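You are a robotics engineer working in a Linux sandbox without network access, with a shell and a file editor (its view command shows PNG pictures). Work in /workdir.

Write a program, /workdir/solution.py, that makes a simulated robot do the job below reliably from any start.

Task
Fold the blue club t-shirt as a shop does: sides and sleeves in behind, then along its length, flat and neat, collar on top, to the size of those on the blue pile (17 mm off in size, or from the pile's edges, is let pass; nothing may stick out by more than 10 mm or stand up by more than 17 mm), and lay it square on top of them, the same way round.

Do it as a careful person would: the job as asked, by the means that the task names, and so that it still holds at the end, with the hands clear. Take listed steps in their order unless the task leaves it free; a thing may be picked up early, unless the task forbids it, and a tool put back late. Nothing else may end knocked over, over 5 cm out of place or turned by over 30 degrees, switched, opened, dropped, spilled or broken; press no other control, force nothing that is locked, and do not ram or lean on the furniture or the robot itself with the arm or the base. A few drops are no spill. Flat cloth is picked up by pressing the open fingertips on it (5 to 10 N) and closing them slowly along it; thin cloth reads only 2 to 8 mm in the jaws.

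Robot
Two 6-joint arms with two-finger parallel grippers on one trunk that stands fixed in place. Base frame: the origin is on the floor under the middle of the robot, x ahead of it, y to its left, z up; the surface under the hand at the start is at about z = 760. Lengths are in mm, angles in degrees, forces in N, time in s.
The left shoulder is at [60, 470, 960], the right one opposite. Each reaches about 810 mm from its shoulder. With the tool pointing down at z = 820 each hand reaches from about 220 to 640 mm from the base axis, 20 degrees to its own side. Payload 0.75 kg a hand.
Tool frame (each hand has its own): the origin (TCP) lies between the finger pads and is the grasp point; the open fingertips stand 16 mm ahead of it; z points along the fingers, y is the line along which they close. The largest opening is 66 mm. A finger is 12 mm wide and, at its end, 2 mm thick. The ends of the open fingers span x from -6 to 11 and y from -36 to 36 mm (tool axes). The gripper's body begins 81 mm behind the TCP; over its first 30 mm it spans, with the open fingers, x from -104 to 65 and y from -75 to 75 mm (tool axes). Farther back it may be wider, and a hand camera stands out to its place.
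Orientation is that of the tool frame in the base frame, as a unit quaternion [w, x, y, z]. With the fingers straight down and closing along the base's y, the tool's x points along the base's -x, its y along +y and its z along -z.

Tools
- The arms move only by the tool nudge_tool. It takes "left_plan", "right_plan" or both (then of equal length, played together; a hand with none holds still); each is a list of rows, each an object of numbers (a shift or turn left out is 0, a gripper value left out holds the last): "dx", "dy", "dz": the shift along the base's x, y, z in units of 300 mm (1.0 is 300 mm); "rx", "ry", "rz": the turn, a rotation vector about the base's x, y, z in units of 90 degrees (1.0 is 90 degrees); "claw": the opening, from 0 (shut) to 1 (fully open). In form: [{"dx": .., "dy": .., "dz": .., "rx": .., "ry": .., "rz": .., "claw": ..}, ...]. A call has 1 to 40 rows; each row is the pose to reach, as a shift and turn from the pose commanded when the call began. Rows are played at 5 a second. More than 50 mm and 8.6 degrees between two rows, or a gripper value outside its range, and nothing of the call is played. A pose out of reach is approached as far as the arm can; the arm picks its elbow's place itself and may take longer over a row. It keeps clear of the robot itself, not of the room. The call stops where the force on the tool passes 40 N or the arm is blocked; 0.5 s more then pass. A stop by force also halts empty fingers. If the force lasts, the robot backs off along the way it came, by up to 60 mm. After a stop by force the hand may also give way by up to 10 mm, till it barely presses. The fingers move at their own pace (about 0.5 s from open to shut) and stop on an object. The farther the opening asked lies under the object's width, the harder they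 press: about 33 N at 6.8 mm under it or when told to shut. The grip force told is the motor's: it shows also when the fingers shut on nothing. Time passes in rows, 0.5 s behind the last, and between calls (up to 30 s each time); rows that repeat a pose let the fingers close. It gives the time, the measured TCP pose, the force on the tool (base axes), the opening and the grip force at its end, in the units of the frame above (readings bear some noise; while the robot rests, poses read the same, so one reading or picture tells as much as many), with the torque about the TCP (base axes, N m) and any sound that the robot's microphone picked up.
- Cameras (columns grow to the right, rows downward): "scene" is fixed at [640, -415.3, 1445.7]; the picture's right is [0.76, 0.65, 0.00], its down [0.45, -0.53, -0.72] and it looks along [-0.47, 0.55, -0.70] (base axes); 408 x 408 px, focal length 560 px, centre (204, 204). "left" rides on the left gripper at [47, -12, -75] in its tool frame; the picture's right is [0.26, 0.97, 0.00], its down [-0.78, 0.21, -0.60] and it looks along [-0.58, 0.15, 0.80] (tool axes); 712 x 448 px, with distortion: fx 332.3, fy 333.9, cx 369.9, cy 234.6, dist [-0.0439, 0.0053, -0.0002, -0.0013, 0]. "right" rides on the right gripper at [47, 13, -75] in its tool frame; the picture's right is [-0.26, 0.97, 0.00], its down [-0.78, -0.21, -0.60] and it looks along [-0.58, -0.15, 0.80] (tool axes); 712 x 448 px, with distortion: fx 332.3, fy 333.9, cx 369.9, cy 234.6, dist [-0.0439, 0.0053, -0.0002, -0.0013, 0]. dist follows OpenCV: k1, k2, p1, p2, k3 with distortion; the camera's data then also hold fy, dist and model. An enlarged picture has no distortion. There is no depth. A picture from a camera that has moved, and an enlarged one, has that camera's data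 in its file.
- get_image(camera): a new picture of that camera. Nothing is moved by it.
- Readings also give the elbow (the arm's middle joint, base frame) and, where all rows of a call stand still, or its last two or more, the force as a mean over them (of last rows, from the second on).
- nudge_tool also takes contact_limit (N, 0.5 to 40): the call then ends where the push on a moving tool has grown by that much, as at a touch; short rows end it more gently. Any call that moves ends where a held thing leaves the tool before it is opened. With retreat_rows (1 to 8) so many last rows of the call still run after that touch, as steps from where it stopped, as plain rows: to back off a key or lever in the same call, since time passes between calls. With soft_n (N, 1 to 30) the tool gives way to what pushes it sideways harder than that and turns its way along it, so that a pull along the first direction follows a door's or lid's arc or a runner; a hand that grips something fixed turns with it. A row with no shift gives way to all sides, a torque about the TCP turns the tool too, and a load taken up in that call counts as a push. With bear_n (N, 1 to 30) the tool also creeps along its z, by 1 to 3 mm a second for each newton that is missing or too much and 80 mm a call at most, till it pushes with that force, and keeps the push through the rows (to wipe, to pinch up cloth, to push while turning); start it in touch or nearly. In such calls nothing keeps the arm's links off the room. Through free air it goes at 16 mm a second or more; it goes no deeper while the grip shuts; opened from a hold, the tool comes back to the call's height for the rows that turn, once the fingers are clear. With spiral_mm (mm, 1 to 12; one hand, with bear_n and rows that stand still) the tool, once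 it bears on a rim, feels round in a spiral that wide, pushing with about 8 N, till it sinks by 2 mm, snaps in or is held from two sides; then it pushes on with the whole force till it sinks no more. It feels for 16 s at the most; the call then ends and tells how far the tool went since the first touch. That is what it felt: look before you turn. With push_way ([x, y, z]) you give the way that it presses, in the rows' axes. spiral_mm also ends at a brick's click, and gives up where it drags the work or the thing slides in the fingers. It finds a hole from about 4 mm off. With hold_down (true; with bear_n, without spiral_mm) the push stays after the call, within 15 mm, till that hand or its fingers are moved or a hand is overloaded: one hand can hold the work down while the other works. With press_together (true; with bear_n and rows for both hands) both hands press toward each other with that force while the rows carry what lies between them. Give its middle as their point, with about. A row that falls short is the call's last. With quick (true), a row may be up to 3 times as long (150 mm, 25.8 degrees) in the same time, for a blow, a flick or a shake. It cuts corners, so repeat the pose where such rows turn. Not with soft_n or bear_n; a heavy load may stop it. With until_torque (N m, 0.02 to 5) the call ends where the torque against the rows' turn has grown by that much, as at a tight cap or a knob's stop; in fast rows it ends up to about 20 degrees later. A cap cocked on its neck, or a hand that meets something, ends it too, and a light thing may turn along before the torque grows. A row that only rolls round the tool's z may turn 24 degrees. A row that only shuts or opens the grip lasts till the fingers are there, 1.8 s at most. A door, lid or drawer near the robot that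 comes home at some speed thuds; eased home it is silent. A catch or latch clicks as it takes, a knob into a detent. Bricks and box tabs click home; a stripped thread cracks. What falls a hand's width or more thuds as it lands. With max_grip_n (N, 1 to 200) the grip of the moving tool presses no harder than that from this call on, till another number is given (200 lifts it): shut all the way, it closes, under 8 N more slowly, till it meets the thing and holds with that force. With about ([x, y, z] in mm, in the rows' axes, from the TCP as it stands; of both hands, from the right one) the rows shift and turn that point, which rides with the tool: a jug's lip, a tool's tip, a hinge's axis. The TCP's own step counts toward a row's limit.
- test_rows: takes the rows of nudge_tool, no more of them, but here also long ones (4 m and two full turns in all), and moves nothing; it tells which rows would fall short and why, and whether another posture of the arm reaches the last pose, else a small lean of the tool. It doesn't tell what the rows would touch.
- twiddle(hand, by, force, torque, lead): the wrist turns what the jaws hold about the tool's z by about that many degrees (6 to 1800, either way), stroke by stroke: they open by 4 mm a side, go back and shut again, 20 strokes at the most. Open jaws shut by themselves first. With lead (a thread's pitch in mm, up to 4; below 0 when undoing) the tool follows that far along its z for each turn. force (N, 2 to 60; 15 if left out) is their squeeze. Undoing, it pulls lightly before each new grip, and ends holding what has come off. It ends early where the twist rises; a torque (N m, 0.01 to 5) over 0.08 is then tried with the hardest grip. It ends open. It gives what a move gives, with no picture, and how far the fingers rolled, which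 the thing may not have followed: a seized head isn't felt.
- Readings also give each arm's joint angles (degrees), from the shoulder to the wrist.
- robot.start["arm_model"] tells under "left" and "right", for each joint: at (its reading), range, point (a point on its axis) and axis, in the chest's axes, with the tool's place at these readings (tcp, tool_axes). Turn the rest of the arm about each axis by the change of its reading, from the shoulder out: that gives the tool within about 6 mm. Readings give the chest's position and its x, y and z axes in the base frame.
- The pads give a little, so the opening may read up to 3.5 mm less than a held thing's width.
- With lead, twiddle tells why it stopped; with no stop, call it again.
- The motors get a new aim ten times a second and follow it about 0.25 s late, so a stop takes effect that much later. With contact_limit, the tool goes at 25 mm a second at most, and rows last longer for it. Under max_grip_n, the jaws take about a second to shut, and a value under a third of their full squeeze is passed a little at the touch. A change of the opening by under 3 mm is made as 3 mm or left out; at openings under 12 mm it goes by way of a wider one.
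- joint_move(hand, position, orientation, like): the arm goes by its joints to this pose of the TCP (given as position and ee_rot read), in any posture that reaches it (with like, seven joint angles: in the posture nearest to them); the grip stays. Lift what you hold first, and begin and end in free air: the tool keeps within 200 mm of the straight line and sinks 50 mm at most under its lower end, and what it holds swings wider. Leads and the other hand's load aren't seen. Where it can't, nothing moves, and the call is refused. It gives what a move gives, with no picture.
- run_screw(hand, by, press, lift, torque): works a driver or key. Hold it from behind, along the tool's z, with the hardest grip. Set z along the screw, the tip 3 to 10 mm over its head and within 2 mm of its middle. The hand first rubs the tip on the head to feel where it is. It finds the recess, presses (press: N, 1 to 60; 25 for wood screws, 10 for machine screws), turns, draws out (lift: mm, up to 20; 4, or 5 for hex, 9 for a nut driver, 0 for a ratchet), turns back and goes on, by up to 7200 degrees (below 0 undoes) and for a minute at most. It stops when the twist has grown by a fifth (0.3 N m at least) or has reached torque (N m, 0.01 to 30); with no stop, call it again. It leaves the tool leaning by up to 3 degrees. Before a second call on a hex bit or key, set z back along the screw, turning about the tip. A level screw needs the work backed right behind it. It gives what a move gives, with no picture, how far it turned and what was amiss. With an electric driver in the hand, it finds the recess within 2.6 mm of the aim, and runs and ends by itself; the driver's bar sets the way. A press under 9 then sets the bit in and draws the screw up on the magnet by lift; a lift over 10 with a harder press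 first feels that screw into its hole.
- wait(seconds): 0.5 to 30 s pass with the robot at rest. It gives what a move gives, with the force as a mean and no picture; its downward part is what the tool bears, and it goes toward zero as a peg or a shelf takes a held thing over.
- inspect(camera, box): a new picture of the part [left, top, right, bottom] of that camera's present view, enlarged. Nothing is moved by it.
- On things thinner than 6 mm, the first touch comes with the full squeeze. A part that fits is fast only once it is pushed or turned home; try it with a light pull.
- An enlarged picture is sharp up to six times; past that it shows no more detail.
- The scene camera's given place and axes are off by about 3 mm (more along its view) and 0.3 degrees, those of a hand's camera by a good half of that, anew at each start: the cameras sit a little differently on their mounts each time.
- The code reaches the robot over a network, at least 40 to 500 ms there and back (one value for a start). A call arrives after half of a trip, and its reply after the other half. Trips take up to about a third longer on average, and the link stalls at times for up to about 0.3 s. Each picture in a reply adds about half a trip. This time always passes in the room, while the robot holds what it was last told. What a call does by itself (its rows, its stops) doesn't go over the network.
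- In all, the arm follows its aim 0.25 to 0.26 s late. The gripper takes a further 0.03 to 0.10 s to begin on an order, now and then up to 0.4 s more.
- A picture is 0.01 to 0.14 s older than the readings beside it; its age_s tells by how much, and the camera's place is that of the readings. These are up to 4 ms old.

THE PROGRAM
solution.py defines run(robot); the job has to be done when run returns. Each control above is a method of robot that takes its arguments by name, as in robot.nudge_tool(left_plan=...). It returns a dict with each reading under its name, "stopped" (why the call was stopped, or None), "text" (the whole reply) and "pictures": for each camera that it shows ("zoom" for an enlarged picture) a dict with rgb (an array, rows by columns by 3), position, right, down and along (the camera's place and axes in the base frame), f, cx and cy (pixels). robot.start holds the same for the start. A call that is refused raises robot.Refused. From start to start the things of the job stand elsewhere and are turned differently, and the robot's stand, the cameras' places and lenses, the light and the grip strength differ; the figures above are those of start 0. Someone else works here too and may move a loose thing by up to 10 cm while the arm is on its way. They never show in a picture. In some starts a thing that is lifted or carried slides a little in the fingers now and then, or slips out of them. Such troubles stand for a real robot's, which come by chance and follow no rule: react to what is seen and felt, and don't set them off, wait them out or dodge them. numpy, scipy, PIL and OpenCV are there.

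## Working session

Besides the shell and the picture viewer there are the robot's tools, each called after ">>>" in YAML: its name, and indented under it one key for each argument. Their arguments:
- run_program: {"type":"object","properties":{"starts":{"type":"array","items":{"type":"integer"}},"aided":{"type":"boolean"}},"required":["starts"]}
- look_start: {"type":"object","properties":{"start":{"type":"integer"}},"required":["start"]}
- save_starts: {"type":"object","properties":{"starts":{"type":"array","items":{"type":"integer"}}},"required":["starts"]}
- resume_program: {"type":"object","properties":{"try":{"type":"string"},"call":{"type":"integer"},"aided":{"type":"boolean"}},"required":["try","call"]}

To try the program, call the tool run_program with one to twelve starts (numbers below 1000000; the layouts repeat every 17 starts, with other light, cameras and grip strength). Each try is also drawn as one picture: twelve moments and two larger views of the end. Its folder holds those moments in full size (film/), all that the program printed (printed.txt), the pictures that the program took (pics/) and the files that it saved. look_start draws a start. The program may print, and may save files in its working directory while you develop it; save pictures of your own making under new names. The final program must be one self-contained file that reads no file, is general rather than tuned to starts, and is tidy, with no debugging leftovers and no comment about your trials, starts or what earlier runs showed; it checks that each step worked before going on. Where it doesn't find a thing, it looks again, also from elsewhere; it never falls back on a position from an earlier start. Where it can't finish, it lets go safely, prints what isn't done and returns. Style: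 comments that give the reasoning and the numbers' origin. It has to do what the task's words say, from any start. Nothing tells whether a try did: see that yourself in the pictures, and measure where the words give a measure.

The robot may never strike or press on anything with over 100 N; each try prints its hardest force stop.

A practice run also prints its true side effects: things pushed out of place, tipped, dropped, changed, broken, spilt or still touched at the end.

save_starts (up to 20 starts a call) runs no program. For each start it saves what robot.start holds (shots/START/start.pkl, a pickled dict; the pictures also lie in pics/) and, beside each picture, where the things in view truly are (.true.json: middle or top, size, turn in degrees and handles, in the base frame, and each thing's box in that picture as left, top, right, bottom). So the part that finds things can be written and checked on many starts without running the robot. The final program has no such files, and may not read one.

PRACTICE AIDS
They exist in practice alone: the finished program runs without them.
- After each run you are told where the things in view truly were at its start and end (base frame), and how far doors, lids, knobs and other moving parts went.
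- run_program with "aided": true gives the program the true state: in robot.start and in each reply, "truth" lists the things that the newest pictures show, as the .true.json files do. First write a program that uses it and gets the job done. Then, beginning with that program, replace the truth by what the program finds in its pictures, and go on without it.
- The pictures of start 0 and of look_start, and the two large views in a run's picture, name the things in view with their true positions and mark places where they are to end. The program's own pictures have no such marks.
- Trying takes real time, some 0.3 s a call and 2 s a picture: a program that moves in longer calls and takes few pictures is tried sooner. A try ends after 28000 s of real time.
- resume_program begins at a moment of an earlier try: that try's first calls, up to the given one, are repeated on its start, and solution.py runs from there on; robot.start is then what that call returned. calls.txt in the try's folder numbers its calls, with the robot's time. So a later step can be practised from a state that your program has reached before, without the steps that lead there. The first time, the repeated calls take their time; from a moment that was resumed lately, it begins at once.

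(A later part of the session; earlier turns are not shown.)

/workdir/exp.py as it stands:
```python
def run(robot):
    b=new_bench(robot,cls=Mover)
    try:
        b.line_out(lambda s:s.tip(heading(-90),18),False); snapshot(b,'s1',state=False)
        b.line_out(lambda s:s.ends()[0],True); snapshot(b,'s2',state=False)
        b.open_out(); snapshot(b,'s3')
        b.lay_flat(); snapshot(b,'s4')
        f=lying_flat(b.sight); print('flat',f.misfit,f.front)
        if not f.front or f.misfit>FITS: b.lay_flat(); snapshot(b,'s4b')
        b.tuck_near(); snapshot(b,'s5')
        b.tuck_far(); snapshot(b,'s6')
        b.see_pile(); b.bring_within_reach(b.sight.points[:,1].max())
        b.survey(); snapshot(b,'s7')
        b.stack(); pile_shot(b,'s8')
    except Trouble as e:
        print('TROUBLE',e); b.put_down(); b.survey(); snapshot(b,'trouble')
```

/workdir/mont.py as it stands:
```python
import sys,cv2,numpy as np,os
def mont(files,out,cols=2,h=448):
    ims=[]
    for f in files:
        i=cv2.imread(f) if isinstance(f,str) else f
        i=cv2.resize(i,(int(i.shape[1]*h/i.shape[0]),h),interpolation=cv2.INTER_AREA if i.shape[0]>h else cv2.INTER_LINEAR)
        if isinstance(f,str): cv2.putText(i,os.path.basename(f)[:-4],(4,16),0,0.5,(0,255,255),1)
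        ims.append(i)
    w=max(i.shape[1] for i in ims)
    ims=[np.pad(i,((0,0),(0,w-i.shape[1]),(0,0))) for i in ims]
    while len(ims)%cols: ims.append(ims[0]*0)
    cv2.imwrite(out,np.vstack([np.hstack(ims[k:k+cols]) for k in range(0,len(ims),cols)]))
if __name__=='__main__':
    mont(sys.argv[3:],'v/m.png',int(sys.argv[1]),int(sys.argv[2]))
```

View /workdir/v/m3.png

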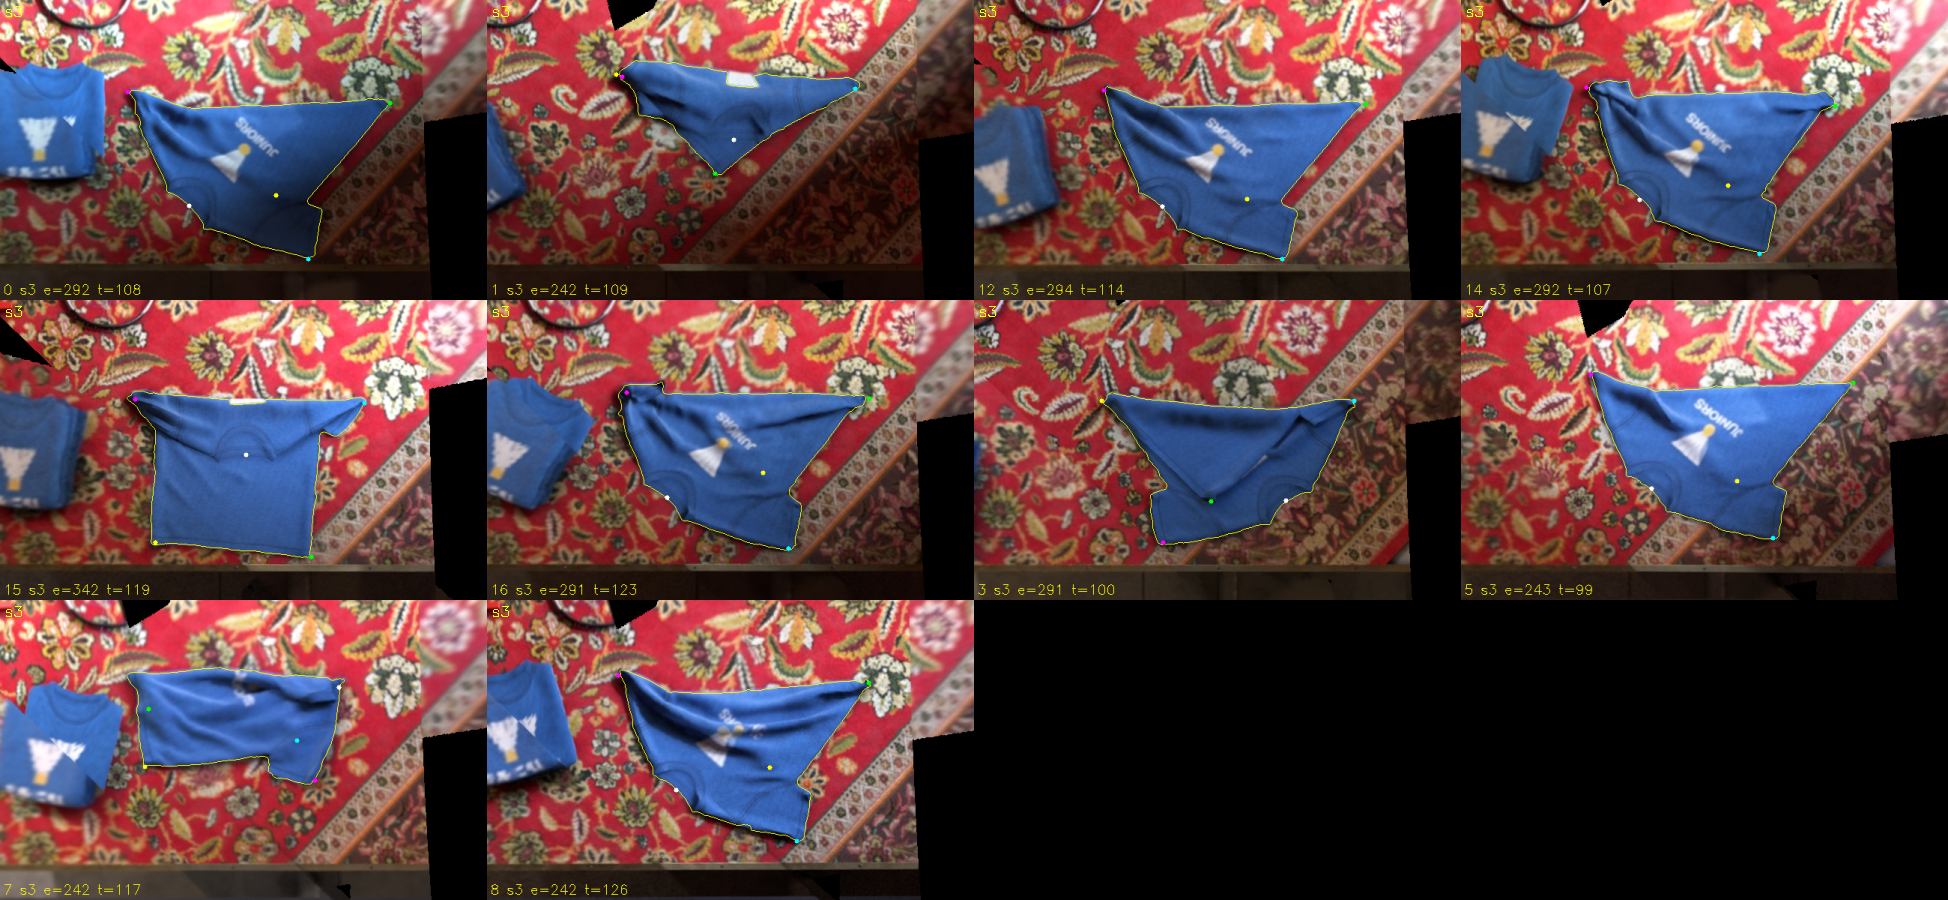

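View /workdir/v/m.png

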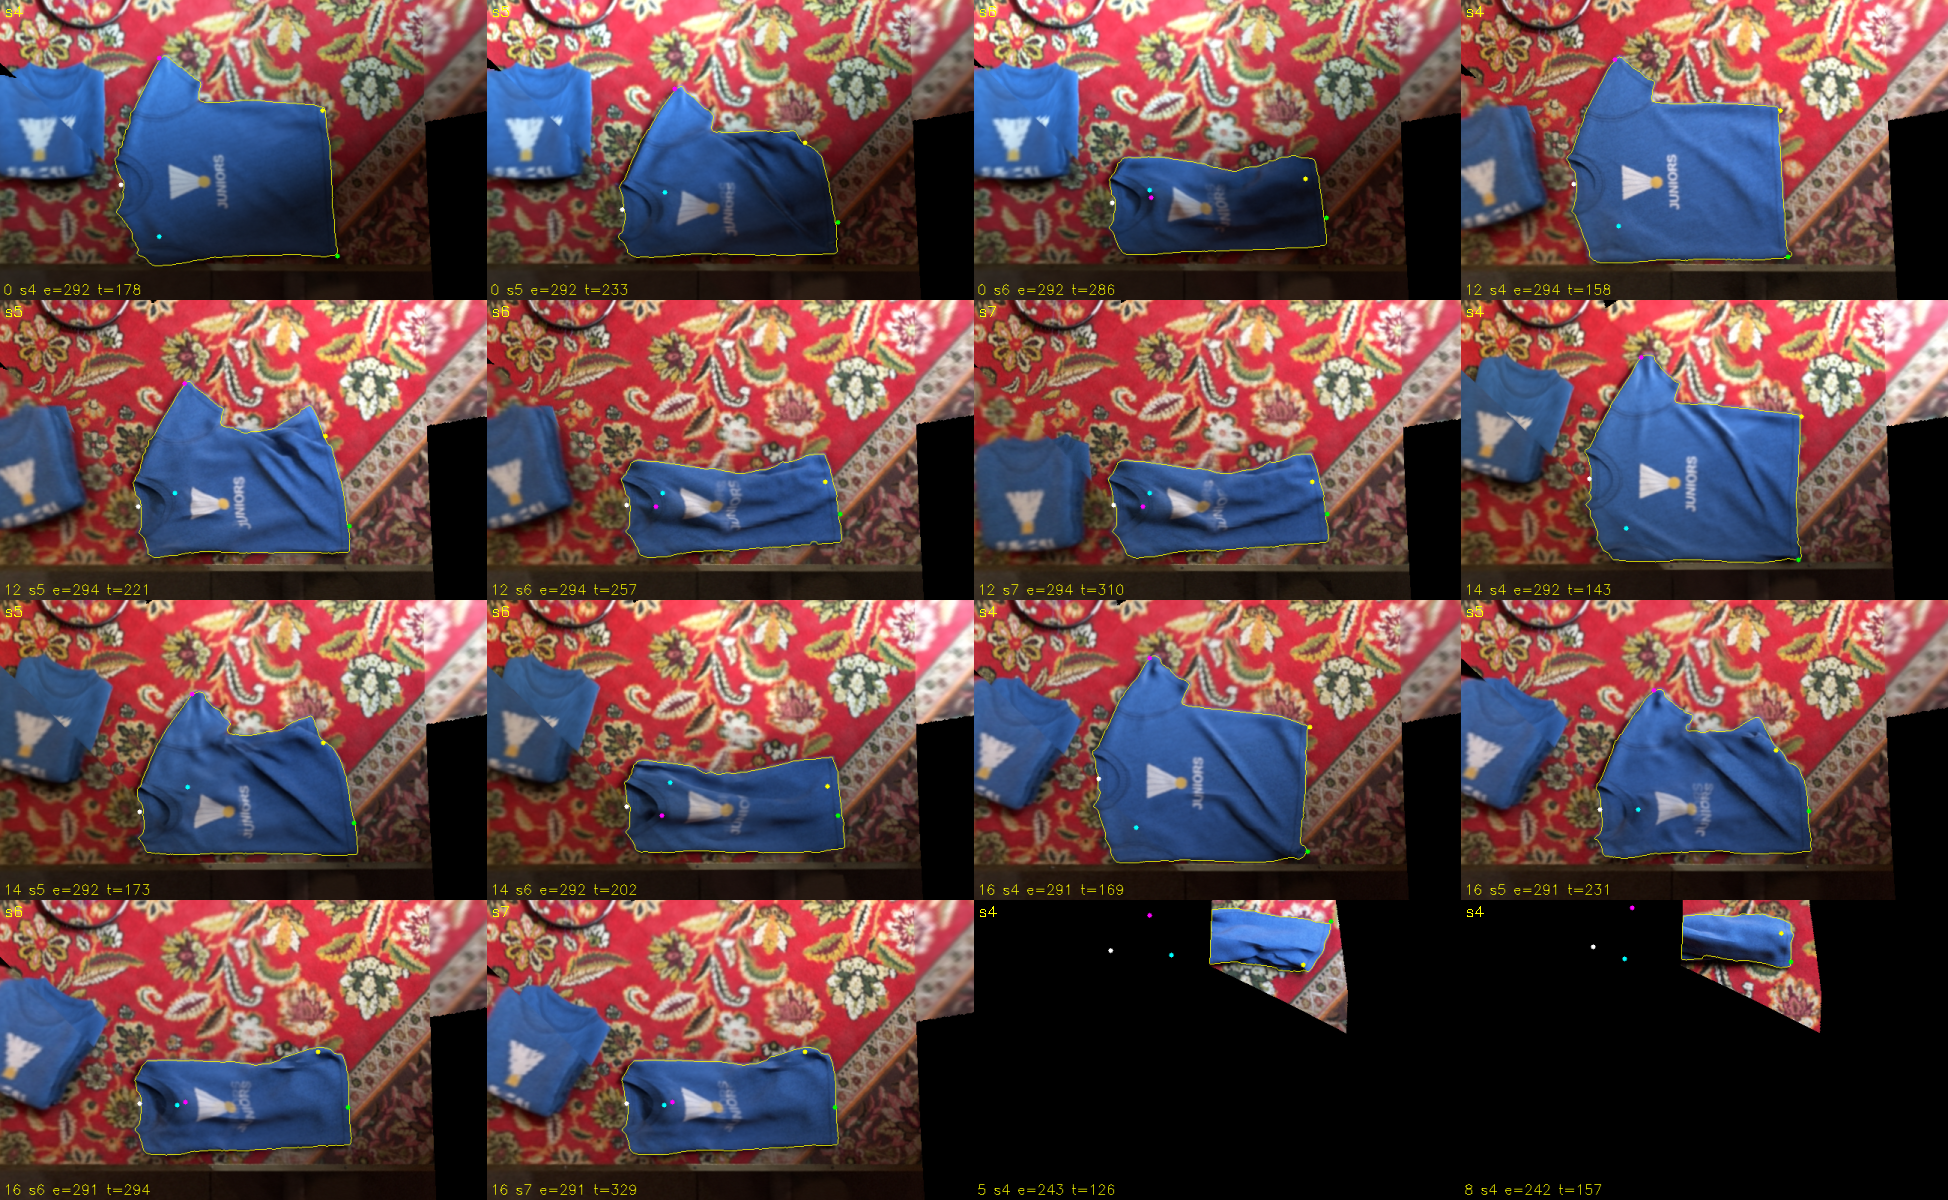

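```bash
cd /workdir && sed -n '/^state s3/,/^flat/p' runs/024_start5/log.txt | cut -c1-330; echo; sed -n '/^state s3/,$p' runs/024_start12/log.txt | cut -c1-300 | grep -v "n=1 \|n=2 \|n=3 "
```

```text
state s3 after call 46
DBG lies [(0.246, True, 73), (0.246, True, 73), (0.001, True, 138), (0.207, True, 7)]
   #47 t=109.3 real=4 n=20  l:[309.4, -182.9, 835.6] w=65.9 F=[-3.2, 15.8, 2.6] r:[598.4, -436.3, 841.0] w=65.6 F=[-12.8, -0.3, 1.1] 
   #50 t=112.8 real=1 n=1  l:[314.4, -185.6, 795.0] w=35.9 F=[-4.0, 16.7, 4.4] r:[603.1, -432.8, 804.6] w=35.6 F=[3.2, 0.2, 4.0] 
   #51 t=113.8 real=1 n=2  l:[315.5, -191.0, 792.0] w=35.9 F=[-4.1, 16.9, 5.0] r:[601.4, -434.2, 797.3] w=35.6 F=[-6.4, -0.2, 1.2] 
   #52 t=114.7 real=3 n=2  l:[315.9, -190.8, 778.5] w=36.2 F=[-4.7, 14.9, 7.5] r:[600.9, -435.0, 778.6] w=35.4 F=[-13.4, -0.9, 5.2] 
   #53 t=115.7 real=5 n=1  l:[318.9, -190.6, 778.6] w=1.9 F=[-4.1, 17.5, 8.1] r:[601.6, -434.6, 778.7] w=2.7 F=[-10.2, 0.4, 4.5] 
DBG pinch {'left': (array([ 4.5, -0.4,  7.5]), 1.9, -42, 48), 'right': (array([-1.2,  1.6,  2.1]), 2.7, -42, 0)}
   #54 t=120.6 real=20 n=21  l:[684.5, 38.1, 1177.4] w=1.9 F=[-18.4, 9.1, -3.1] r:[694.0, -315.9, 1197.8] w=2.7 F=[-18.3, -4.3, -10.9] 
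   #55 t=122.3 real=6 n=24  l:[680.6, 43.0, 1141.8] w=1.9 F=[19.3, -11.8, 2.4] r:[673.2, -315.0, 1151.4] w=2.7 F=[17.3, 4.9, 6.9] left hand out of reach, approached as far as the arm can: row 5 (row 5: joint 4 at its end (1 is at the shoulder); short by 22.0 mm and 4.0 degrees)
   #56 t=123.3 real=6 n=1  l:[679.7, 42.5, 1141.2] w=29.7 F=[17.6, -11.9, 2.9] r:[672.9, -316.8, 1151.9] w=29.7 F=[16.1, 4.1, 6.4] 
   #57 t=124.8 real=4 n=5  l:[679.6, 44.3, 1149.2] w=29.7 F=[4.2, -1.1, -1.8] r:[671.2, -318.5, 1180.7] w=29.7 F=[-0.4, -0.4, -4.4] left hand out of reach, approached as far as the arm can: row 2 (row 2: the arm is stretched; short by 3.0 mm and 8.0 degrees)
   #58 t=125.7 real=1 n=29  l:[679.2, 44.0, 1149.6] w=29.7 F=[3.0, 0.0, -1.5] r:[659.6, -325.1, 1192.4] w=29.7 F=[-0.2, -0.6, -5.2] left hand out of reach, approached as far as the arm can: row 1 (row 1: the arm is stretched; short by 14.0 mm and 6.0 degrees)
s4 truth [[729.0, -386.0, 769.0], [642.0, -330.0, 763.0], [741.0, -22.0, 763.0], [662.0, -66.0, 793.0], [670.0, 56.0, 785.0]] top 813.0 open 0.32
state s4 after call 60
flat 0.7596653456627036 False

state s3 after call 46
DBG lies [(0.247, True, 74), (0.247, True, 74), (0.001, True, 138), (0.199, True, 7)]
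   #47 t=125.8 real=4 n=20  l:[335.3, -176.6, 834.4] w=65.8 F=[-3.9, 17.0, 2.0] r:[608.8, -440.0, 841.2] w=66.0 F=[-13.4, -0.6, -0.2] 
DBG pinch {'left': (array([ 2.4, -1.5,  7.6]), 2.6, -42, 47), 'right': (array([-0. ,  5.4,  4.2]), 2.9, -42, 0)}
   #54 t=143.0 real=19 n=20  l:[709.9, 61.9, 1177.8] w=2.4 F=[-19.8, 8.2, -3.6] r:[713.9, -305.7, 1190.4] w=2.9 F=[-16.6, -3.8, -7.9] left hand out of reach, approached as far as the arm can: row 17 (row 17: joint 4 at its end (1 is at the shoulder); short by 8.0 mm and 2.0 degrees)
   #55 t=148.4 real=18 n=21  l:[321.5, 56.9, 806.3] w=2.4 F=[3.7, -7.1, -1.4] r:[328.2, -322.7, 802.6] w=2.6 F=[6.3, 2.5, -4.0] 
   #58 t=158.5 real=3 n=27  l:[422.3, 172.1, 1193.6] w=63.6 F=[-10.6, 7.8, -10.4] r:[390.9, -406.9, 1214.3] w=64.8 F=[-9.5, -2.3, -9.5] 
s4 truth [[309.0, -325.0, 774.0], [601.0, -311.0, 763.0], [704.0, 21.0, 766.0], [371.0, 13.0, 761.0], [454.0, 104.0, 762.0]] top 779.0 open 0.92
state s4 after call 60
flat 0.00480278667182717 True
   #61 t=166.3 real=3 n=10  l:[360.4, 80.0, 852.9] w=63.6 F=[-0.3, 1.7, 2.7] r:[367.6, -310.6, 847.6] w=64.8 F=[2.5, 0.0, 3.2] 
DBG pinch {'left': (array([ 4.4, -2.2,  6.6]), 0.0, -89, 0), 'right': (array([4.2, 0.4, 4.7]), 2.6, 91, 0)}
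   #70 t=184.0 real=1 n=9  l:[429.5, 172.1, 1184.6] w=66.0 F=[-10.6, 8.0, -10.6] r:[392.3, -406.9, 1208.5] w=66.0 F=[-8.0, -2.1, -9.7] 
   #73 t=191.1 real=3 n=10  l:[352.5, 94.6, 838.8] w=66.0 F=[-5.5, 8.3, 0.5] r:[371.3, -308.4, 844.9] w=66.0 F=[1.3, 0.7, 1.7] 
DBG pinch {'left': (array([ 5.4, -2.5,  6.8]), 4.8, -88, 0), 'right': (array([6.9, 1.5, 4.7]), 4.8, 92, 0)}
   #80 t=208.2 real=27 n=17  l:[680.9, 24.7, 1127.5] w=2.4 F=[2.3, -3.0, 3.7] r:[684.8, -364.1, 1134.1] w=1.9 F=[-18.9, -2.3, -10.0] 
   #81 t=212.8 real=25 n=18  l:[320.6, 38.1, 780.2] w=2.4 F=[7.2, -10.7, -3.4] r:[322.5, -360.7, 791.6] w=1.9 F=[6.6, 1.0, -3.5] 
   #85 t=220.6 real=1 n=9  l:[428.2, 170.5, 1187.3] w=66.0 F=[-10.1, 8.0, -10.3] r:[392.2, -404.8, 1207.9] w=66.0 F=[-8.0, -2.5, -7.9] 
s5 truth [[371.0, -371.0, 762.0], [550.0, -322.0, 766.0], [655.0, -40.0, 771.0], [436.0, -21.0, 761.0], [410.0, 52.0, 762.0]] top 793.0 open 0.75
state s5 after call 87
DBG half 0.03722265150678883 [np.float64(88.0), np.float64(91.5)] [ 410.4 -360.7] 91.04456167681535
   #88 t=229.8 real=2 n=10  l:[495.3, 48.6, 835.4] w=66.0 F=[-14.5, 13.5, -0.4] r:[498.1, -335.3, 840.4] w=66.0 F=[-9.8, -1.8, 0.3] 
DBG pinch {'left': (array([-2.3, -0.9,  5.1]), 3.1, -89, 11), 'right': (array([1.8, 1.3, 4.6]), 4.1, 91, 0)}
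   #95 t=246.2 real=12 n=13  l:[357.5, 41.0, 934.4] w=2.9 F=[10.5, -14.6, 1.0] r:[365.2, -342.5, 947.8] w=3.8 F=[8.9, 2.8, -0.6] 
   #96 t=250.0 real=11 n=14  l:[494.2, 44.4, 779.0] w=2.9 F=[2.6, -3.9, 3.3] r:[503.9, -340.1, 786.7] w=4.1 F=[-9.2, -1.3, 2.8] 
   #100 t=257.0 real=1 n=9  l:[427.6, 170.1, 1187.9] w=65.8 F=[-10.4, 8.1, -10.7] r:[393.6, -406.8, 1213.6] w=66.0 F=[-7.9, -3.2, -9.0] 
s6 truth [[395.0, -378.0, 762.0], [459.0, -348.0, 762.0], [409.0, -9.0, 763.0], [436.0, -22.0, 761.0], [413.0, 49.0, 762.0]] top 797.0 open 0.5
state s6 after call 102
   #103 t=262.9 real=2 n=9  l:[468.9, 263.9, 1106.5] w=65.8 F=[2.3, -0.5, 3.9] 
   #105 t=267.0 real=1 n=9  l:[494.1, 287.2, 1108.4] w=65.8 F=[-4.2, 2.8, -2.0] 
DBG pile [486.  257.5  19.1] [(array([488., 257.]), 18.0, 0, 791.0), (array([497., 267.]), 16.0, 0, 770.0)]
   #107 t=273.7 real=3 n=14  l:[624.2, 319.4, 786.0] w=65.8 F=[-17.7, 5.1, 1.8] 
   #109 t=277.9 real=3 n=10  l:[554.4, 278.4, 781.4] w=65.8 F=[14.4, -4.1, -3.8] 
   #110 t=279.9 real=2 n=4  l:[596.2, 278.5, 873.6] w=65.8 F=[-8.8, 2.8, -2.5] 
DBG pushed 180.0 40.0 -9.6 [447.2 247.6   9.5]
   #111 t=282.2 real=1 n=7  l:[437.4, 249.1, 1107.6] w=65.8 F=[-1.2, 0.3, -4.0] 
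   #113 t=285.9 real=1 n=8  l:[463.9, 274.2, 1111.9] w=65.8 F=[-13.9, 7.8, -9.1] 
DBG pile [427.9 235.8  12.6] [(array([428., 234.]), 12.0, 0, 791.0), (array([439., 247.]), 10.0, 0, 770.0)]
   #115 t=291.9 real=2 n=10  l:[385.2, 373.3, 796.3] w=65.8 F=[2.3, -0.8, 4.0] 
   #117 t=296.3 real=2 n=10  l:[419.5, 292.1, 786.1] w=65.8 F=[-7.9, 4.2, 2.3] 
   #118 t=298.1 real=1 n=4  l:[420.4, 327.3, 884.6] w=65.8 F=[-1.2, -0.6, -5.5] 
DBG pushed 270.0 50.0 -9.0 [434.9 186.3   3.6]
   #119 t=301.5 real=1 n=12  l:[426.5, 187.3, 1103.9] w=65.8 F=[-12.3, 10.3, -8.9] 
   #121 t=305.2 real=1 n=8  l:[447.0, 214.5, 1108.9] w=65.8 F=[2.4, -2.1, 1.3] 
DBG pile [433.4 189.8   3.3] [(array([435., 190.]), 3.0, 0, 791.0), (array([447., 194.]), 0.0, 0, 770.0)]
s7 truth [[395.0, -378.0, 762.0], [459.0, -348.0, 762.0], [409.0, -9.0, 763.0], [436.0, -22.0, 761.0], [413.0, 49.0, 762.0]] top 797.0 open 0.5
state s7 after call 125
DBG strip 0.04530360531309298 417.0 [90.5, 62.5]
   #126 t=316.9 real=2 n=13  l:[326.4, -171.2, 830.3] w=65.8 F=[-4.4, 15.2, 3.1] r:[458.2, -184.2, 841.6] w=66.0 F=[-8.9, -7.1, 0.7] 
DBG pinch {'left': (array([ 2.8, -2. ,  8.1]), 1.9, -39, 47), 'right': (array([1.5, 4.7, 6.5]), 4.6, -176, 0)}
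   #135 t=335.6 real=2 n=12  l:[429.5, 171.7, 1189.4] w=66.0 F=[-10.4, 8.0, -9.6] r:[391.6, -404.8, 1214.4] w=66.0 F=[-8.0, -2.6, -9.7] 
   #138 t=341.8 real=2 n=13  l:[327.7, -172.0, 832.4] w=66.0 F=[-3.9, 14.7, 3.7] r:[459.2, -181.7, 843.7] w=66.0 F=[-9.0, -6.8, 1.2] 
DBG pinch {'left': (array([ 2.4, -4.7,  8.1]), 4.6, -39, 47), 'right': (array([2.3, 6.2, 6.7]), 8.4, -176, 0)}
   #145 t=358.1 real=18 n=15  l:[353.8, -161.7, 1031.9] w=2.6 F=[6.9, -14.5, 0.8] r:[484.0, -151.4, 1042.1] w=2.9 F=[-15.5, -11.8, -7.9] 
hang1 {'name': 'blue club t-shirt', 'centre': [430.0, -158.0, 903.0], 'corners': [[288.0, -147.0, 844.0], [348.0, -228.0, 850.0], [550.0, -189.0, 857.0], [509.0, -82.0, 816.0]], 'top_z': 1039.0, 'own_corners': [[335.0, -193.0, 835.0], [537.0, -169.0, 837.0], [449.0, -153.0, 816.0], [357.0, -189.0, 8
   #149 t=365.4 real=27 n=23  l:[556.9, 262.1, 1070.3] w=2.6 F=[-4.8, 0.7, -0.7] r:[565.2, 118.5, 1040.9] w=2.9 F=[-15.9, -15.7, -2.2] 
hang2 {'name': 'blue club t-shirt', 'centre': [570.0, 196.0, 919.0], 'corners': [[514.0, 279.0, 869.0], [558.0, 71.0, 867.0], [618.0, 104.0, 866.0], [587.0, 341.0, 884.0]], 'top_z': 1065.0, 'own_corners': [[547.0, 297.0, 858.0], [576.0, 80.0, 850.0], [561.0, 159.0, 827.0], [548.0, 274.0, 869.0]], 'l
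   #153 t=372.3 real=29 n=21  l:[313.9, 276.7, 838.0] w=2.4 F=[6.6, 15.7, 0.7] r:[318.9, 113.3, 826.1] w=2.9 F=[-2.3, -10.8, 5.8] left hand out of reach, approached as far as the arm can: row 21 (row 21: the arm would meet the robot's body; short by 9.0 mm and 2.0 degrees)
laid {'name': 'blue club t-shirt', 'centre': [443.0, 191.0, 816.0], 'corners': [[319.0, 294.0, 837.0], [321.0, 97.0, 817.0], [536.0, 76.0, 810.0], [532.0, 285.0, 794.0]], 'top_z': 860.0, 'own_corners': [[502.0, 282.0, 803.0], [496.0, 93.0, 772.0], [538.0, 151.0, 803.0], [495.0, 267.0, 812.0]], 'lies
DBG laid {'left': array([-100.7,   91.1]), 'right': array([-114.6,  -67.3])} {'left': np.float64(828.8803660834145), 'right': np.float64(816.5854172310785)}
   #159 t=378.6 real=1 n=4  l:[266.8, 254.1, 917.8] w=26.4 F=[1.1, 1.6, -6.1] r:[282.2, 105.2, 879.0] w=25.9 F=[0.5, -1.8, -5.5] right hand out of reach, approached as far as the arm can: row 3 (row 3: the arm would meet the other arm; short by 13.0 mm and 0.0 degrees)
   #160 t=382.4 real=1 n=13  r:[376.8, -294.3, 1198.7] w=65.8 F=[-9.8, -5.0, -10.6] 
   #161 t=387.6 real=2 n=20  l:[419.3, 180.3, 1076.5] w=66.0 F=[-12.1, 8.7, -6.6] 
   #163 t=391.6 real=2 n=9  l:[442.9, 206.8, 1085.0] w=66.0 F=[2.0, -2.2, -2.9] 
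   #165 t=397.3 real=2 n=17  l:[493.5, 134.2, 1080.4] w=66.0 F=[14.3, -9.4, 6.2] 
s8 pile [(array([435., 190.]), 3.0, 0, 791.0), (array([447., 194.]), 0.0, 0, 770.0)] seen [433.4 189.8   3.3]
s8 corners [[-113.0, 113.0], [-114.0, -50.0], [93.0, -120.0], [110.0, 83.0]] neck [134.9  -5.1] top 856.0 {'name': 'blue club t-shirt', 'centre': [445.0, 194.0, 815.0], 'corners': [[316.0, 297.0, 814.0], [324.0, 134.0, 812.0], [534.0, 75.0, 808.0], [540.0, 279.0, 795.0]], 'top_z': 856.0, 'own_corner
```

View /workdir/runs/024_start12/film.png

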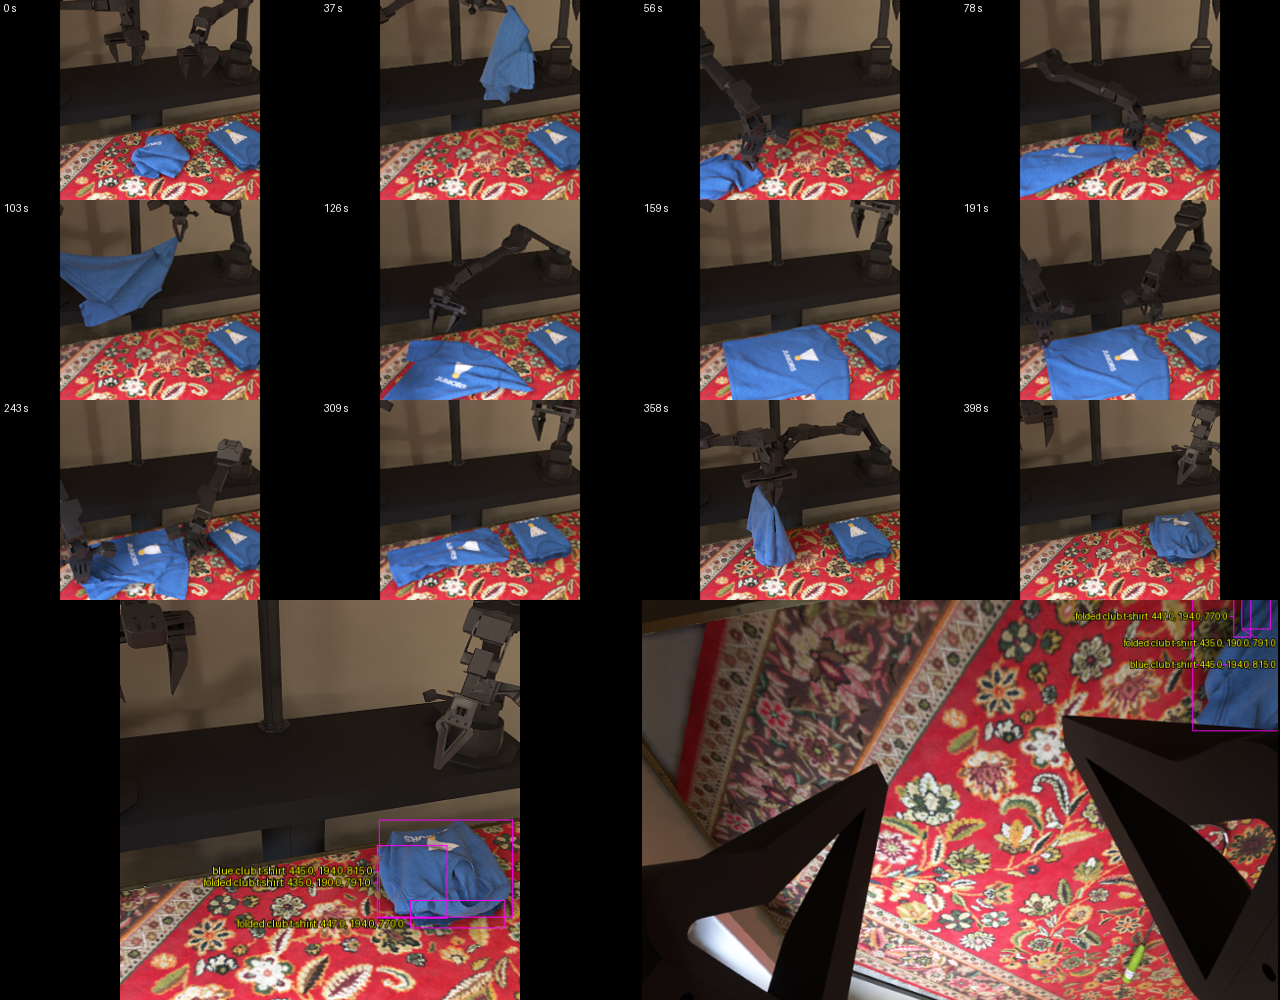

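```bash
cd /workdir && ls && wc -l src/*.py xlib.py exp.py off.py && cat src/a_head.py src/b_view.py
```

```text
exp.py
lib0.py
mk.sh
mont.py
o0.py
off.py
old_c_arm.py
old_c_arm2.py
old_xlib.py
pics
runs
shots
solution.py
src
start0
t1.py
t2.py
t3.py
t4.py
t5.py
t6.py
t_lag.py
t_map.py
t_reach.py
t_survey.py
v
xlib.py
   62 src/a_head.py
  241 src/b_view.py
  328 src/c_arm.py
  246 src/d_sight.py
   67 src/dbg.py
  153 src/e_cloth.py
  106 src/f_fold.py
  119 src/g_pile.py
   50 xlib.py
   16 exp.py
   36 off.py
 1424 total
import numpy as np
import cv2
from scipy import ndimage
from scipy.optimize import least_squares
from scipy.spatial.transform import Rotation

HANDS = ("left", "right")
TABLE_Z = 760.0
UP = np.array([0.0, 0.0, 1.0])


def unit(v):
    v = np.asarray(v, float)
    return v / max(np.linalg.norm(v), 1e-9)


def norm(v):
    return float(np.linalg.norm(v))


def rot(vector):
    """Rotation matrix of a rotation vector in radians."""
    return cv2.Rodrigues(np.asarray(vector, float))[0]


def rotvec(matrix):
    return Rotation.from_matrix(matrix).as_rotvec()


def at(xy, height=0.0):
    """The point so far above the table."""
    return np.array([xy[0], xy[1], TABLE_Z + height])


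def across(v):
    """A plane vector turned a quarter turn to the left."""
    return np.array([-v[1], v[0]])


def heading(degrees):
    return np.array([np.cos(np.radians(degrees)), np.sin(np.radians(degrees))])


def bearing(v):
    return float(np.degrees(np.arctan2(v[1], v[0])))


def wrap(degrees):
    return (degrees + 180.0) % 360.0 - 180.0


def disc(radius):
    return cv2.getStructuringElement(cv2.MORPH_ELLIPSE, (2 * radius + 1,) * 2)


def grow(mask, radius):
    return cv2.dilate(mask.astype(np.uint8), disc(radius)) > 0


def shrink(mask, radius):
    return cv2.erode(mask.astype(np.uint8), disc(radius)) > 0


# ---------------------------------------------------------------- pictures

# Top views are drawn on one grid over the table: rows run along x, columns along y.
CELL = 1.5
GRID_ORIGIN = np.array([150.0, -810.0])
GRID_SHAPE = (520, 1000)

# Outlines of the fingers in the left camera, as tangents (right, down); the right
# camera is its mirror image. They are drawn a little wide, as the mounts vary.
OPEN_FINGERS = (
    [(-1.3, -0.27), (-0.30, -0.335), (-0.30, -0.21), (-0.90, 0.78), (-1.3, 0.78)],
    [(0.325, -0.175), (0.262, -0.07), (0.435, 0.78), (1.3, 0.78), (1.3, 0.30), (0.87, 0.13)],
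)
SHUT_FINGERS = (
    [(0.01, -0.26), (-0.30, -0.13), (-0.52, -0.16), (-0.67, -0.07), (-0.79, 0.20), (-0.80, 0.38),
     (-1.1, 0.78), (1.0, 0.78), (0.91, 0.35), (0.82, 0.13), (0.46, 0.05)],
)


def to_cells(xy):
    """Table coordinates to (column, row) of the grid."""
    return ((np.asarray(xy, float)[..., :2] - GRID_ORIGIN) / CELL)[..., ::-1]


def from_cells(cells):
    return np.asarray(cells, float)[..., ::-1] * CELL + GRID_ORIGIN


GRID_XY = from_cells(np.dstack(np.meshgrid(np.arange(GRID_SHAPE[1]),
                                           np.arange(GRID_SHAPE[0])))).astype(np.float32)


def blueness(rgb):
    """How much of a pixel's colour is blue over red, -1 to 1, whatever its brightness."""
    rgb = rgb.astype(np.float32)
    return (rgb[..., 2] - rgb[..., 0]) / (rgb[..., 2] + rgb[..., 0] + 16.0)


class View:
    """One picture with its camera; place and axes are corrected once it has been located."""

    def __init__(self, picture, camera, opening=None):
        self.camera = camera
        self.rgb = np.asarray(picture["rgb"])
        self.told_place = np.array(picture["position"], float)
        axes = np.array([picture["right"], picture["down"], picture["along"]], float).T
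        self.told_axes = Rotation.from_matrix(axes).as_matrix()
        self.place, self.axes = self.told_place.copy(), self.told_axes.copy()
        self.focal = np.array([picture["f"], picture.get("fy", picture["f"])], float)
        self.centre = np.array([picture["cx"], picture["cy"]], float)
        self.dist = np.array(picture.get("dist", np.zeros(5)), float)
        self.located = False
        self.clear = np.ones(self.rgb.shape[:2], np.uint8)
        if opening is not None:
            for outline in OPEN_FINGERS if opening > 60 else SHUT_FINGERS + OPEN_FINGERS * (opening > 12):
                outline = np.array(outline) * (1 if camera == "left" else -1, 1)
                cv2.fillPoly(self.clear, [np.int32(np.round(self.pixels(outline)))], 0)

    def pixels(self, tangents):
        x, y = tangents[..., 0], tangents[..., 1]
        k1, k2, p1, p2, k3 = self.dist.astype(x.dtype)
        r2 = np.minimum(x * x + y * y, 3.0)
        gain = 1 + r2 * (k1 + r2 * (k2 + r2 * k3))
        u = x * gain + 2 * p1 * x * y + p2 * (r2 + 2 * x * x)
        v = y * gain + 2 * p2 * x * y + p1 * (r2 + 2 * y * y)
        return np.stack([u, v], -1) * self.focal.astype(x.dtype) + self.centre.astype(x.dtype)

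    def tangents(self, points):
        """Directions of base-frame points in the camera; points behind it land far outside."""
        points = np.asarray(points)
        local = (points - self.place.astype(points.dtype)) @ self.axes.astype(points.dtype)
        return np.where(local[..., 2:] > 5, local[..., :2] / np.maximum(local[..., 2:], 5), 3)

    def project(self, points):
        return self.pixels(self.tangents(points))

    def rays(self, pixels):
        matrix = np.array([[self.focal[0], 0, self.centre[0]], [0, self.focal[1], self.centre[1]], [0, 0, 1]])
        flat = cv2.undistortPoints(np.asarray(pixels, float).reshape(-1, 1, 2), matrix, self.dist)[:, 0]
        return np.c_[flat, np.ones(len(flat))] @ self.axes.T

    def on_plane(self, pixels, height=0.0):
        rays = self.rays(pixels)
        return (self.place + rays * ((TABLE_Z + height - self.place[2]) / rays[:, 2:]))[:, :2]

    def from_above(self, height=0.0):
        """The picture redrawn on the grid: colours, what is seen, and mm per pixel there."""
        points = np.dstack([GRID_XY, np.full(GRID_SHAPE, TABLE_Z + height, np.float32)])
        uv = np.ascontiguousarray(self.project(points), np.float32)
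        colours = cv2.remap(self.rgb, uv, None, cv2.INTER_LINEAR)
        seen = cv2.remap(self.clear * 255, uv, None, cv2.INTER_LINEAR) > 250
        offset = points - self.place.astype(np.float32)
        reach = np.linalg.norm(offset, axis=2)
        depth = np.maximum(offset @ self.axes[:, 2].astype(np.float32), 1)
        coarse = np.sqrt(depth ** 3 / max(self.place[2] - TABLE_Z - height, 1)) / self.focal[0]
        return colours, seen & (reach < 4 * (self.place[2] - TABLE_Z)), coarse.astype(np.float32)

    def pattern(self):
        """The table cover's pattern from above, free of the lighting, and where it shows."""
        colours, seen, coarse = self.from_above()
        smooth = cv2.GaussianBlur(colours, (0, 0), 1.0)
        blue = shrink(blueness(smooth) > 0.15, 3)
        lit = cv2.blur(smooth.max(2), (9, 9)) > 14
        seen = shrink(seen & lit & ~grow(blue, 7), 1) & (coarse < 4.5)
        weight = seen.astype(np.float32)
        green = np.log(smooth[..., 1].astype(np.float32) + 12)
        mean = cv2.GaussianBlur(green * weight, (0, 0), 6) / (cv2.GaussianBlur(weight, (0, 0), 6) + 1e-6)
        return (green - mean) * weight, seen, coarse


def match_patches(pattern, seen, reference, known, search, half=14, most=110):
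    """Pairs of table points that show the same piece of pattern in two top views."""
    size = (2 * half + 1,) * 2
    whole = cv2.blur(seen.astype(np.float32), size) > 0.97
    whole &= cv2.blur(pattern * pattern, size) > 0.08 ** 2
    whole &= cv2.blur(known.astype(np.float32), size) > 0.8
    margin = half + search
    whole[:margin] = whole[-margin - 1:] = whole[:, :margin] = whole[:, -margin - 1:] = False
    stride = max(6, int(np.sqrt(whole.sum() / most)))
    pairs = []
    for row, col in np.argwhere(whole[::stride, ::stride]) * stride:
        patch = pattern[row - half:row + half + 1, col - half:col + half + 1]
        area = reference[row - margin:row + margin + 1, col - margin:col + margin + 1]
        score = cv2.matchTemplate(area, patch, cv2.TM_CCOEFF_NORMED)
        _, best, _, (u, v) = cv2.minMaxLoc(score)
        if best < 0.55 or not (0 < u < 2 * search and 0 < v < 2 * search):
            continue
        du = (score[v, u + 1] - score[v, u - 1]) / (2 * (2 * best - score[v, u + 1] - score[v, u - 1]) + 1e-9)
        dv = (score[v + 1, u] - score[v - 1, u]) / (2 * (2 * best - score[v + 1, u] - score[v - 1, u]) + 1e-9)
        pairs.append([(col, row), (col + u + du - search, row + v + dv - search)])
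    return from_cells(np.array(pairs, float).reshape(-1, 2, 2))


def consistent(pairs, tolerance):
    """The pairs that one mapping between two views of a plane explains."""
    if len(pairs) < 8:
        return pairs[:0]
    _, good = cv2.findHomography(pairs[:, 0], pairs[:, 1], cv2.RANSAC, tolerance)
    good = np.zeros(len(pairs), bool) if good is None else good[:, 0] > 0
    return pairs[good] if good.sum() >= max(8, 0.3 * len(pairs)) else pairs[:0]


def local_rays(view, xy):
    return (np.c_[xy, np.full(len(xy), TABLE_Z)] - view.place) @ view.axes


def hit_table(place, axes, rays):
    rays = rays @ axes.T
    return place[:2] + rays[:, :2] * ((TABLE_Z - place[2]) / rays[:, 2:])


class TableMap:
    """The pattern of the table cover as a map, on which every later picture is located.

    The arms' readings are degrees off, which is centimetres on the table; the
    pattern gives a camera's place to about a millimetre.
    """

    def __init__(self, views):
        for search, tolerance in ((40, 5.0), (10, 2.5), (4, 1.5)):
            links = self.adjust(views, search, tolerance)
        self.sum = np.zeros(GRID_SHAPE, np.float32)
        self.weight = np.zeros(GRID_SHAPE, np.float32)
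        for view, count in zip(views, links):
            view.located = count >= 25
            if view.located:
                self.add(view)

    @staticmethod
    def adjust(views, search, tolerance):
        """Move all cameras till their pictures agree; the told poses are weak anchors."""
        tops = [view.pattern() for view in views]
        ties, links = [], np.zeros(len(views), int)
        for i in range(len(views)):
            for j in range(i):
                pairs = consistent(match_patches(*tops[i][:2], *tops[j][:2], search, most=50), tolerance)
                if len(pairs):
                    ties.append((i, j, local_rays(views[i], pairs[:, 0]), local_rays(views[j], pairs[:, 1])))
                    links[[i, j]] += len(pairs)
        # Errors of the told poses as the robot's description gives them (mm, radians).
        slack = np.array([[3] * 3 + [0.005] * 3 if v.camera == "scene" else [7] * 3 + [0.07] * 3 for v in views])

        now = np.array([np.r_[v.place - v.told_place, rotvec(v.axes @ v.told_axes.T)] for v in views])

        def poses(x):
            moves = now + x.reshape(-1, 6) * slack
            return [(v.told_place + d[:3], rot(d[3:]) @ v.told_axes) for v, d in zip(views, moves)]

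        def misfit(x):
            cameras = poses(x)
            gaps = [(hit_table(*cameras[i], a) - hit_table(*cameras[j], b)).ravel() for i, j, a, b in ties]
            return np.concatenate([gap / np.sqrt(1 + np.abs(gap)) for gap in gaps] + [x + (now / slack).ravel()])

        for view, pose in zip(views, poses(least_squares(misfit, np.zeros(now.size), max_nfev=15).x)):
            view.place, view.axes = pose
        return links

    def add(self, view, only_new=False):
        pattern, seen, coarse = view.pattern()
        weight = seen / np.maximum(coarse, 1.0) ** 4
        if only_new:
            weight[self.weight > 0] *= 0.05
        self.sum += pattern * weight
        self.weight += weight

    def locate(self, view, search=30):
        """Correct a view's pose by the map; it keeps its predicted pose if too little pattern shows."""
        reference = self.sum / (self.weight + 1e-9)
        place, axes = view.place, view.axes
        slack = np.array([6.0] * 3 + [0.03] * 3)
        for reach, tolerance in ((search, 4.0), (5, 1.5)):
            pattern, seen, _ = view.pattern()
            pairs = consistent(match_patches(pattern, seen, reference, self.weight > 0, reach), tolerance)
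            if len(pairs) < 12:
                view.place, view.axes = place, axes
                return False
            rays = local_rays(view, pairs[:, 0])

            def misfit(x):
                d = x * slack
                return np.r_[(hit_table(place + d[:3], rot(d[3:]) @ axes, rays) - pairs[:, 1]).ravel(), x]

            fit = least_squares(misfit, np.zeros(6))
            view.place, view.axes = place + (fit.x * slack)[:3], rot((fit.x * slack)[3:]) @ axes
        view.located = True
        return True


def top_view(views, height=0.0):
    """One picture from above, each spot taken from the views that show it best."""
    total = np.zeros(GRID_SHAPE + (3,), np.float32)
    weights = np.zeros(GRID_SHAPE, np.float32)
    for view in views:
        colours, seen, coarse = view.from_above(height)
        inward = np.minimum(cv2.distanceTransform(seen.astype(np.uint8), cv2.DIST_L2, 3) / 15, 1)
        weight = inward ** 2 / np.maximum(coarse, 0.7) ** 6
        total += colours * weight[..., None]
        weights += weight
    return (total / (weights[..., None] + 1e-12)).astype(np.uint8), weights > 0
```

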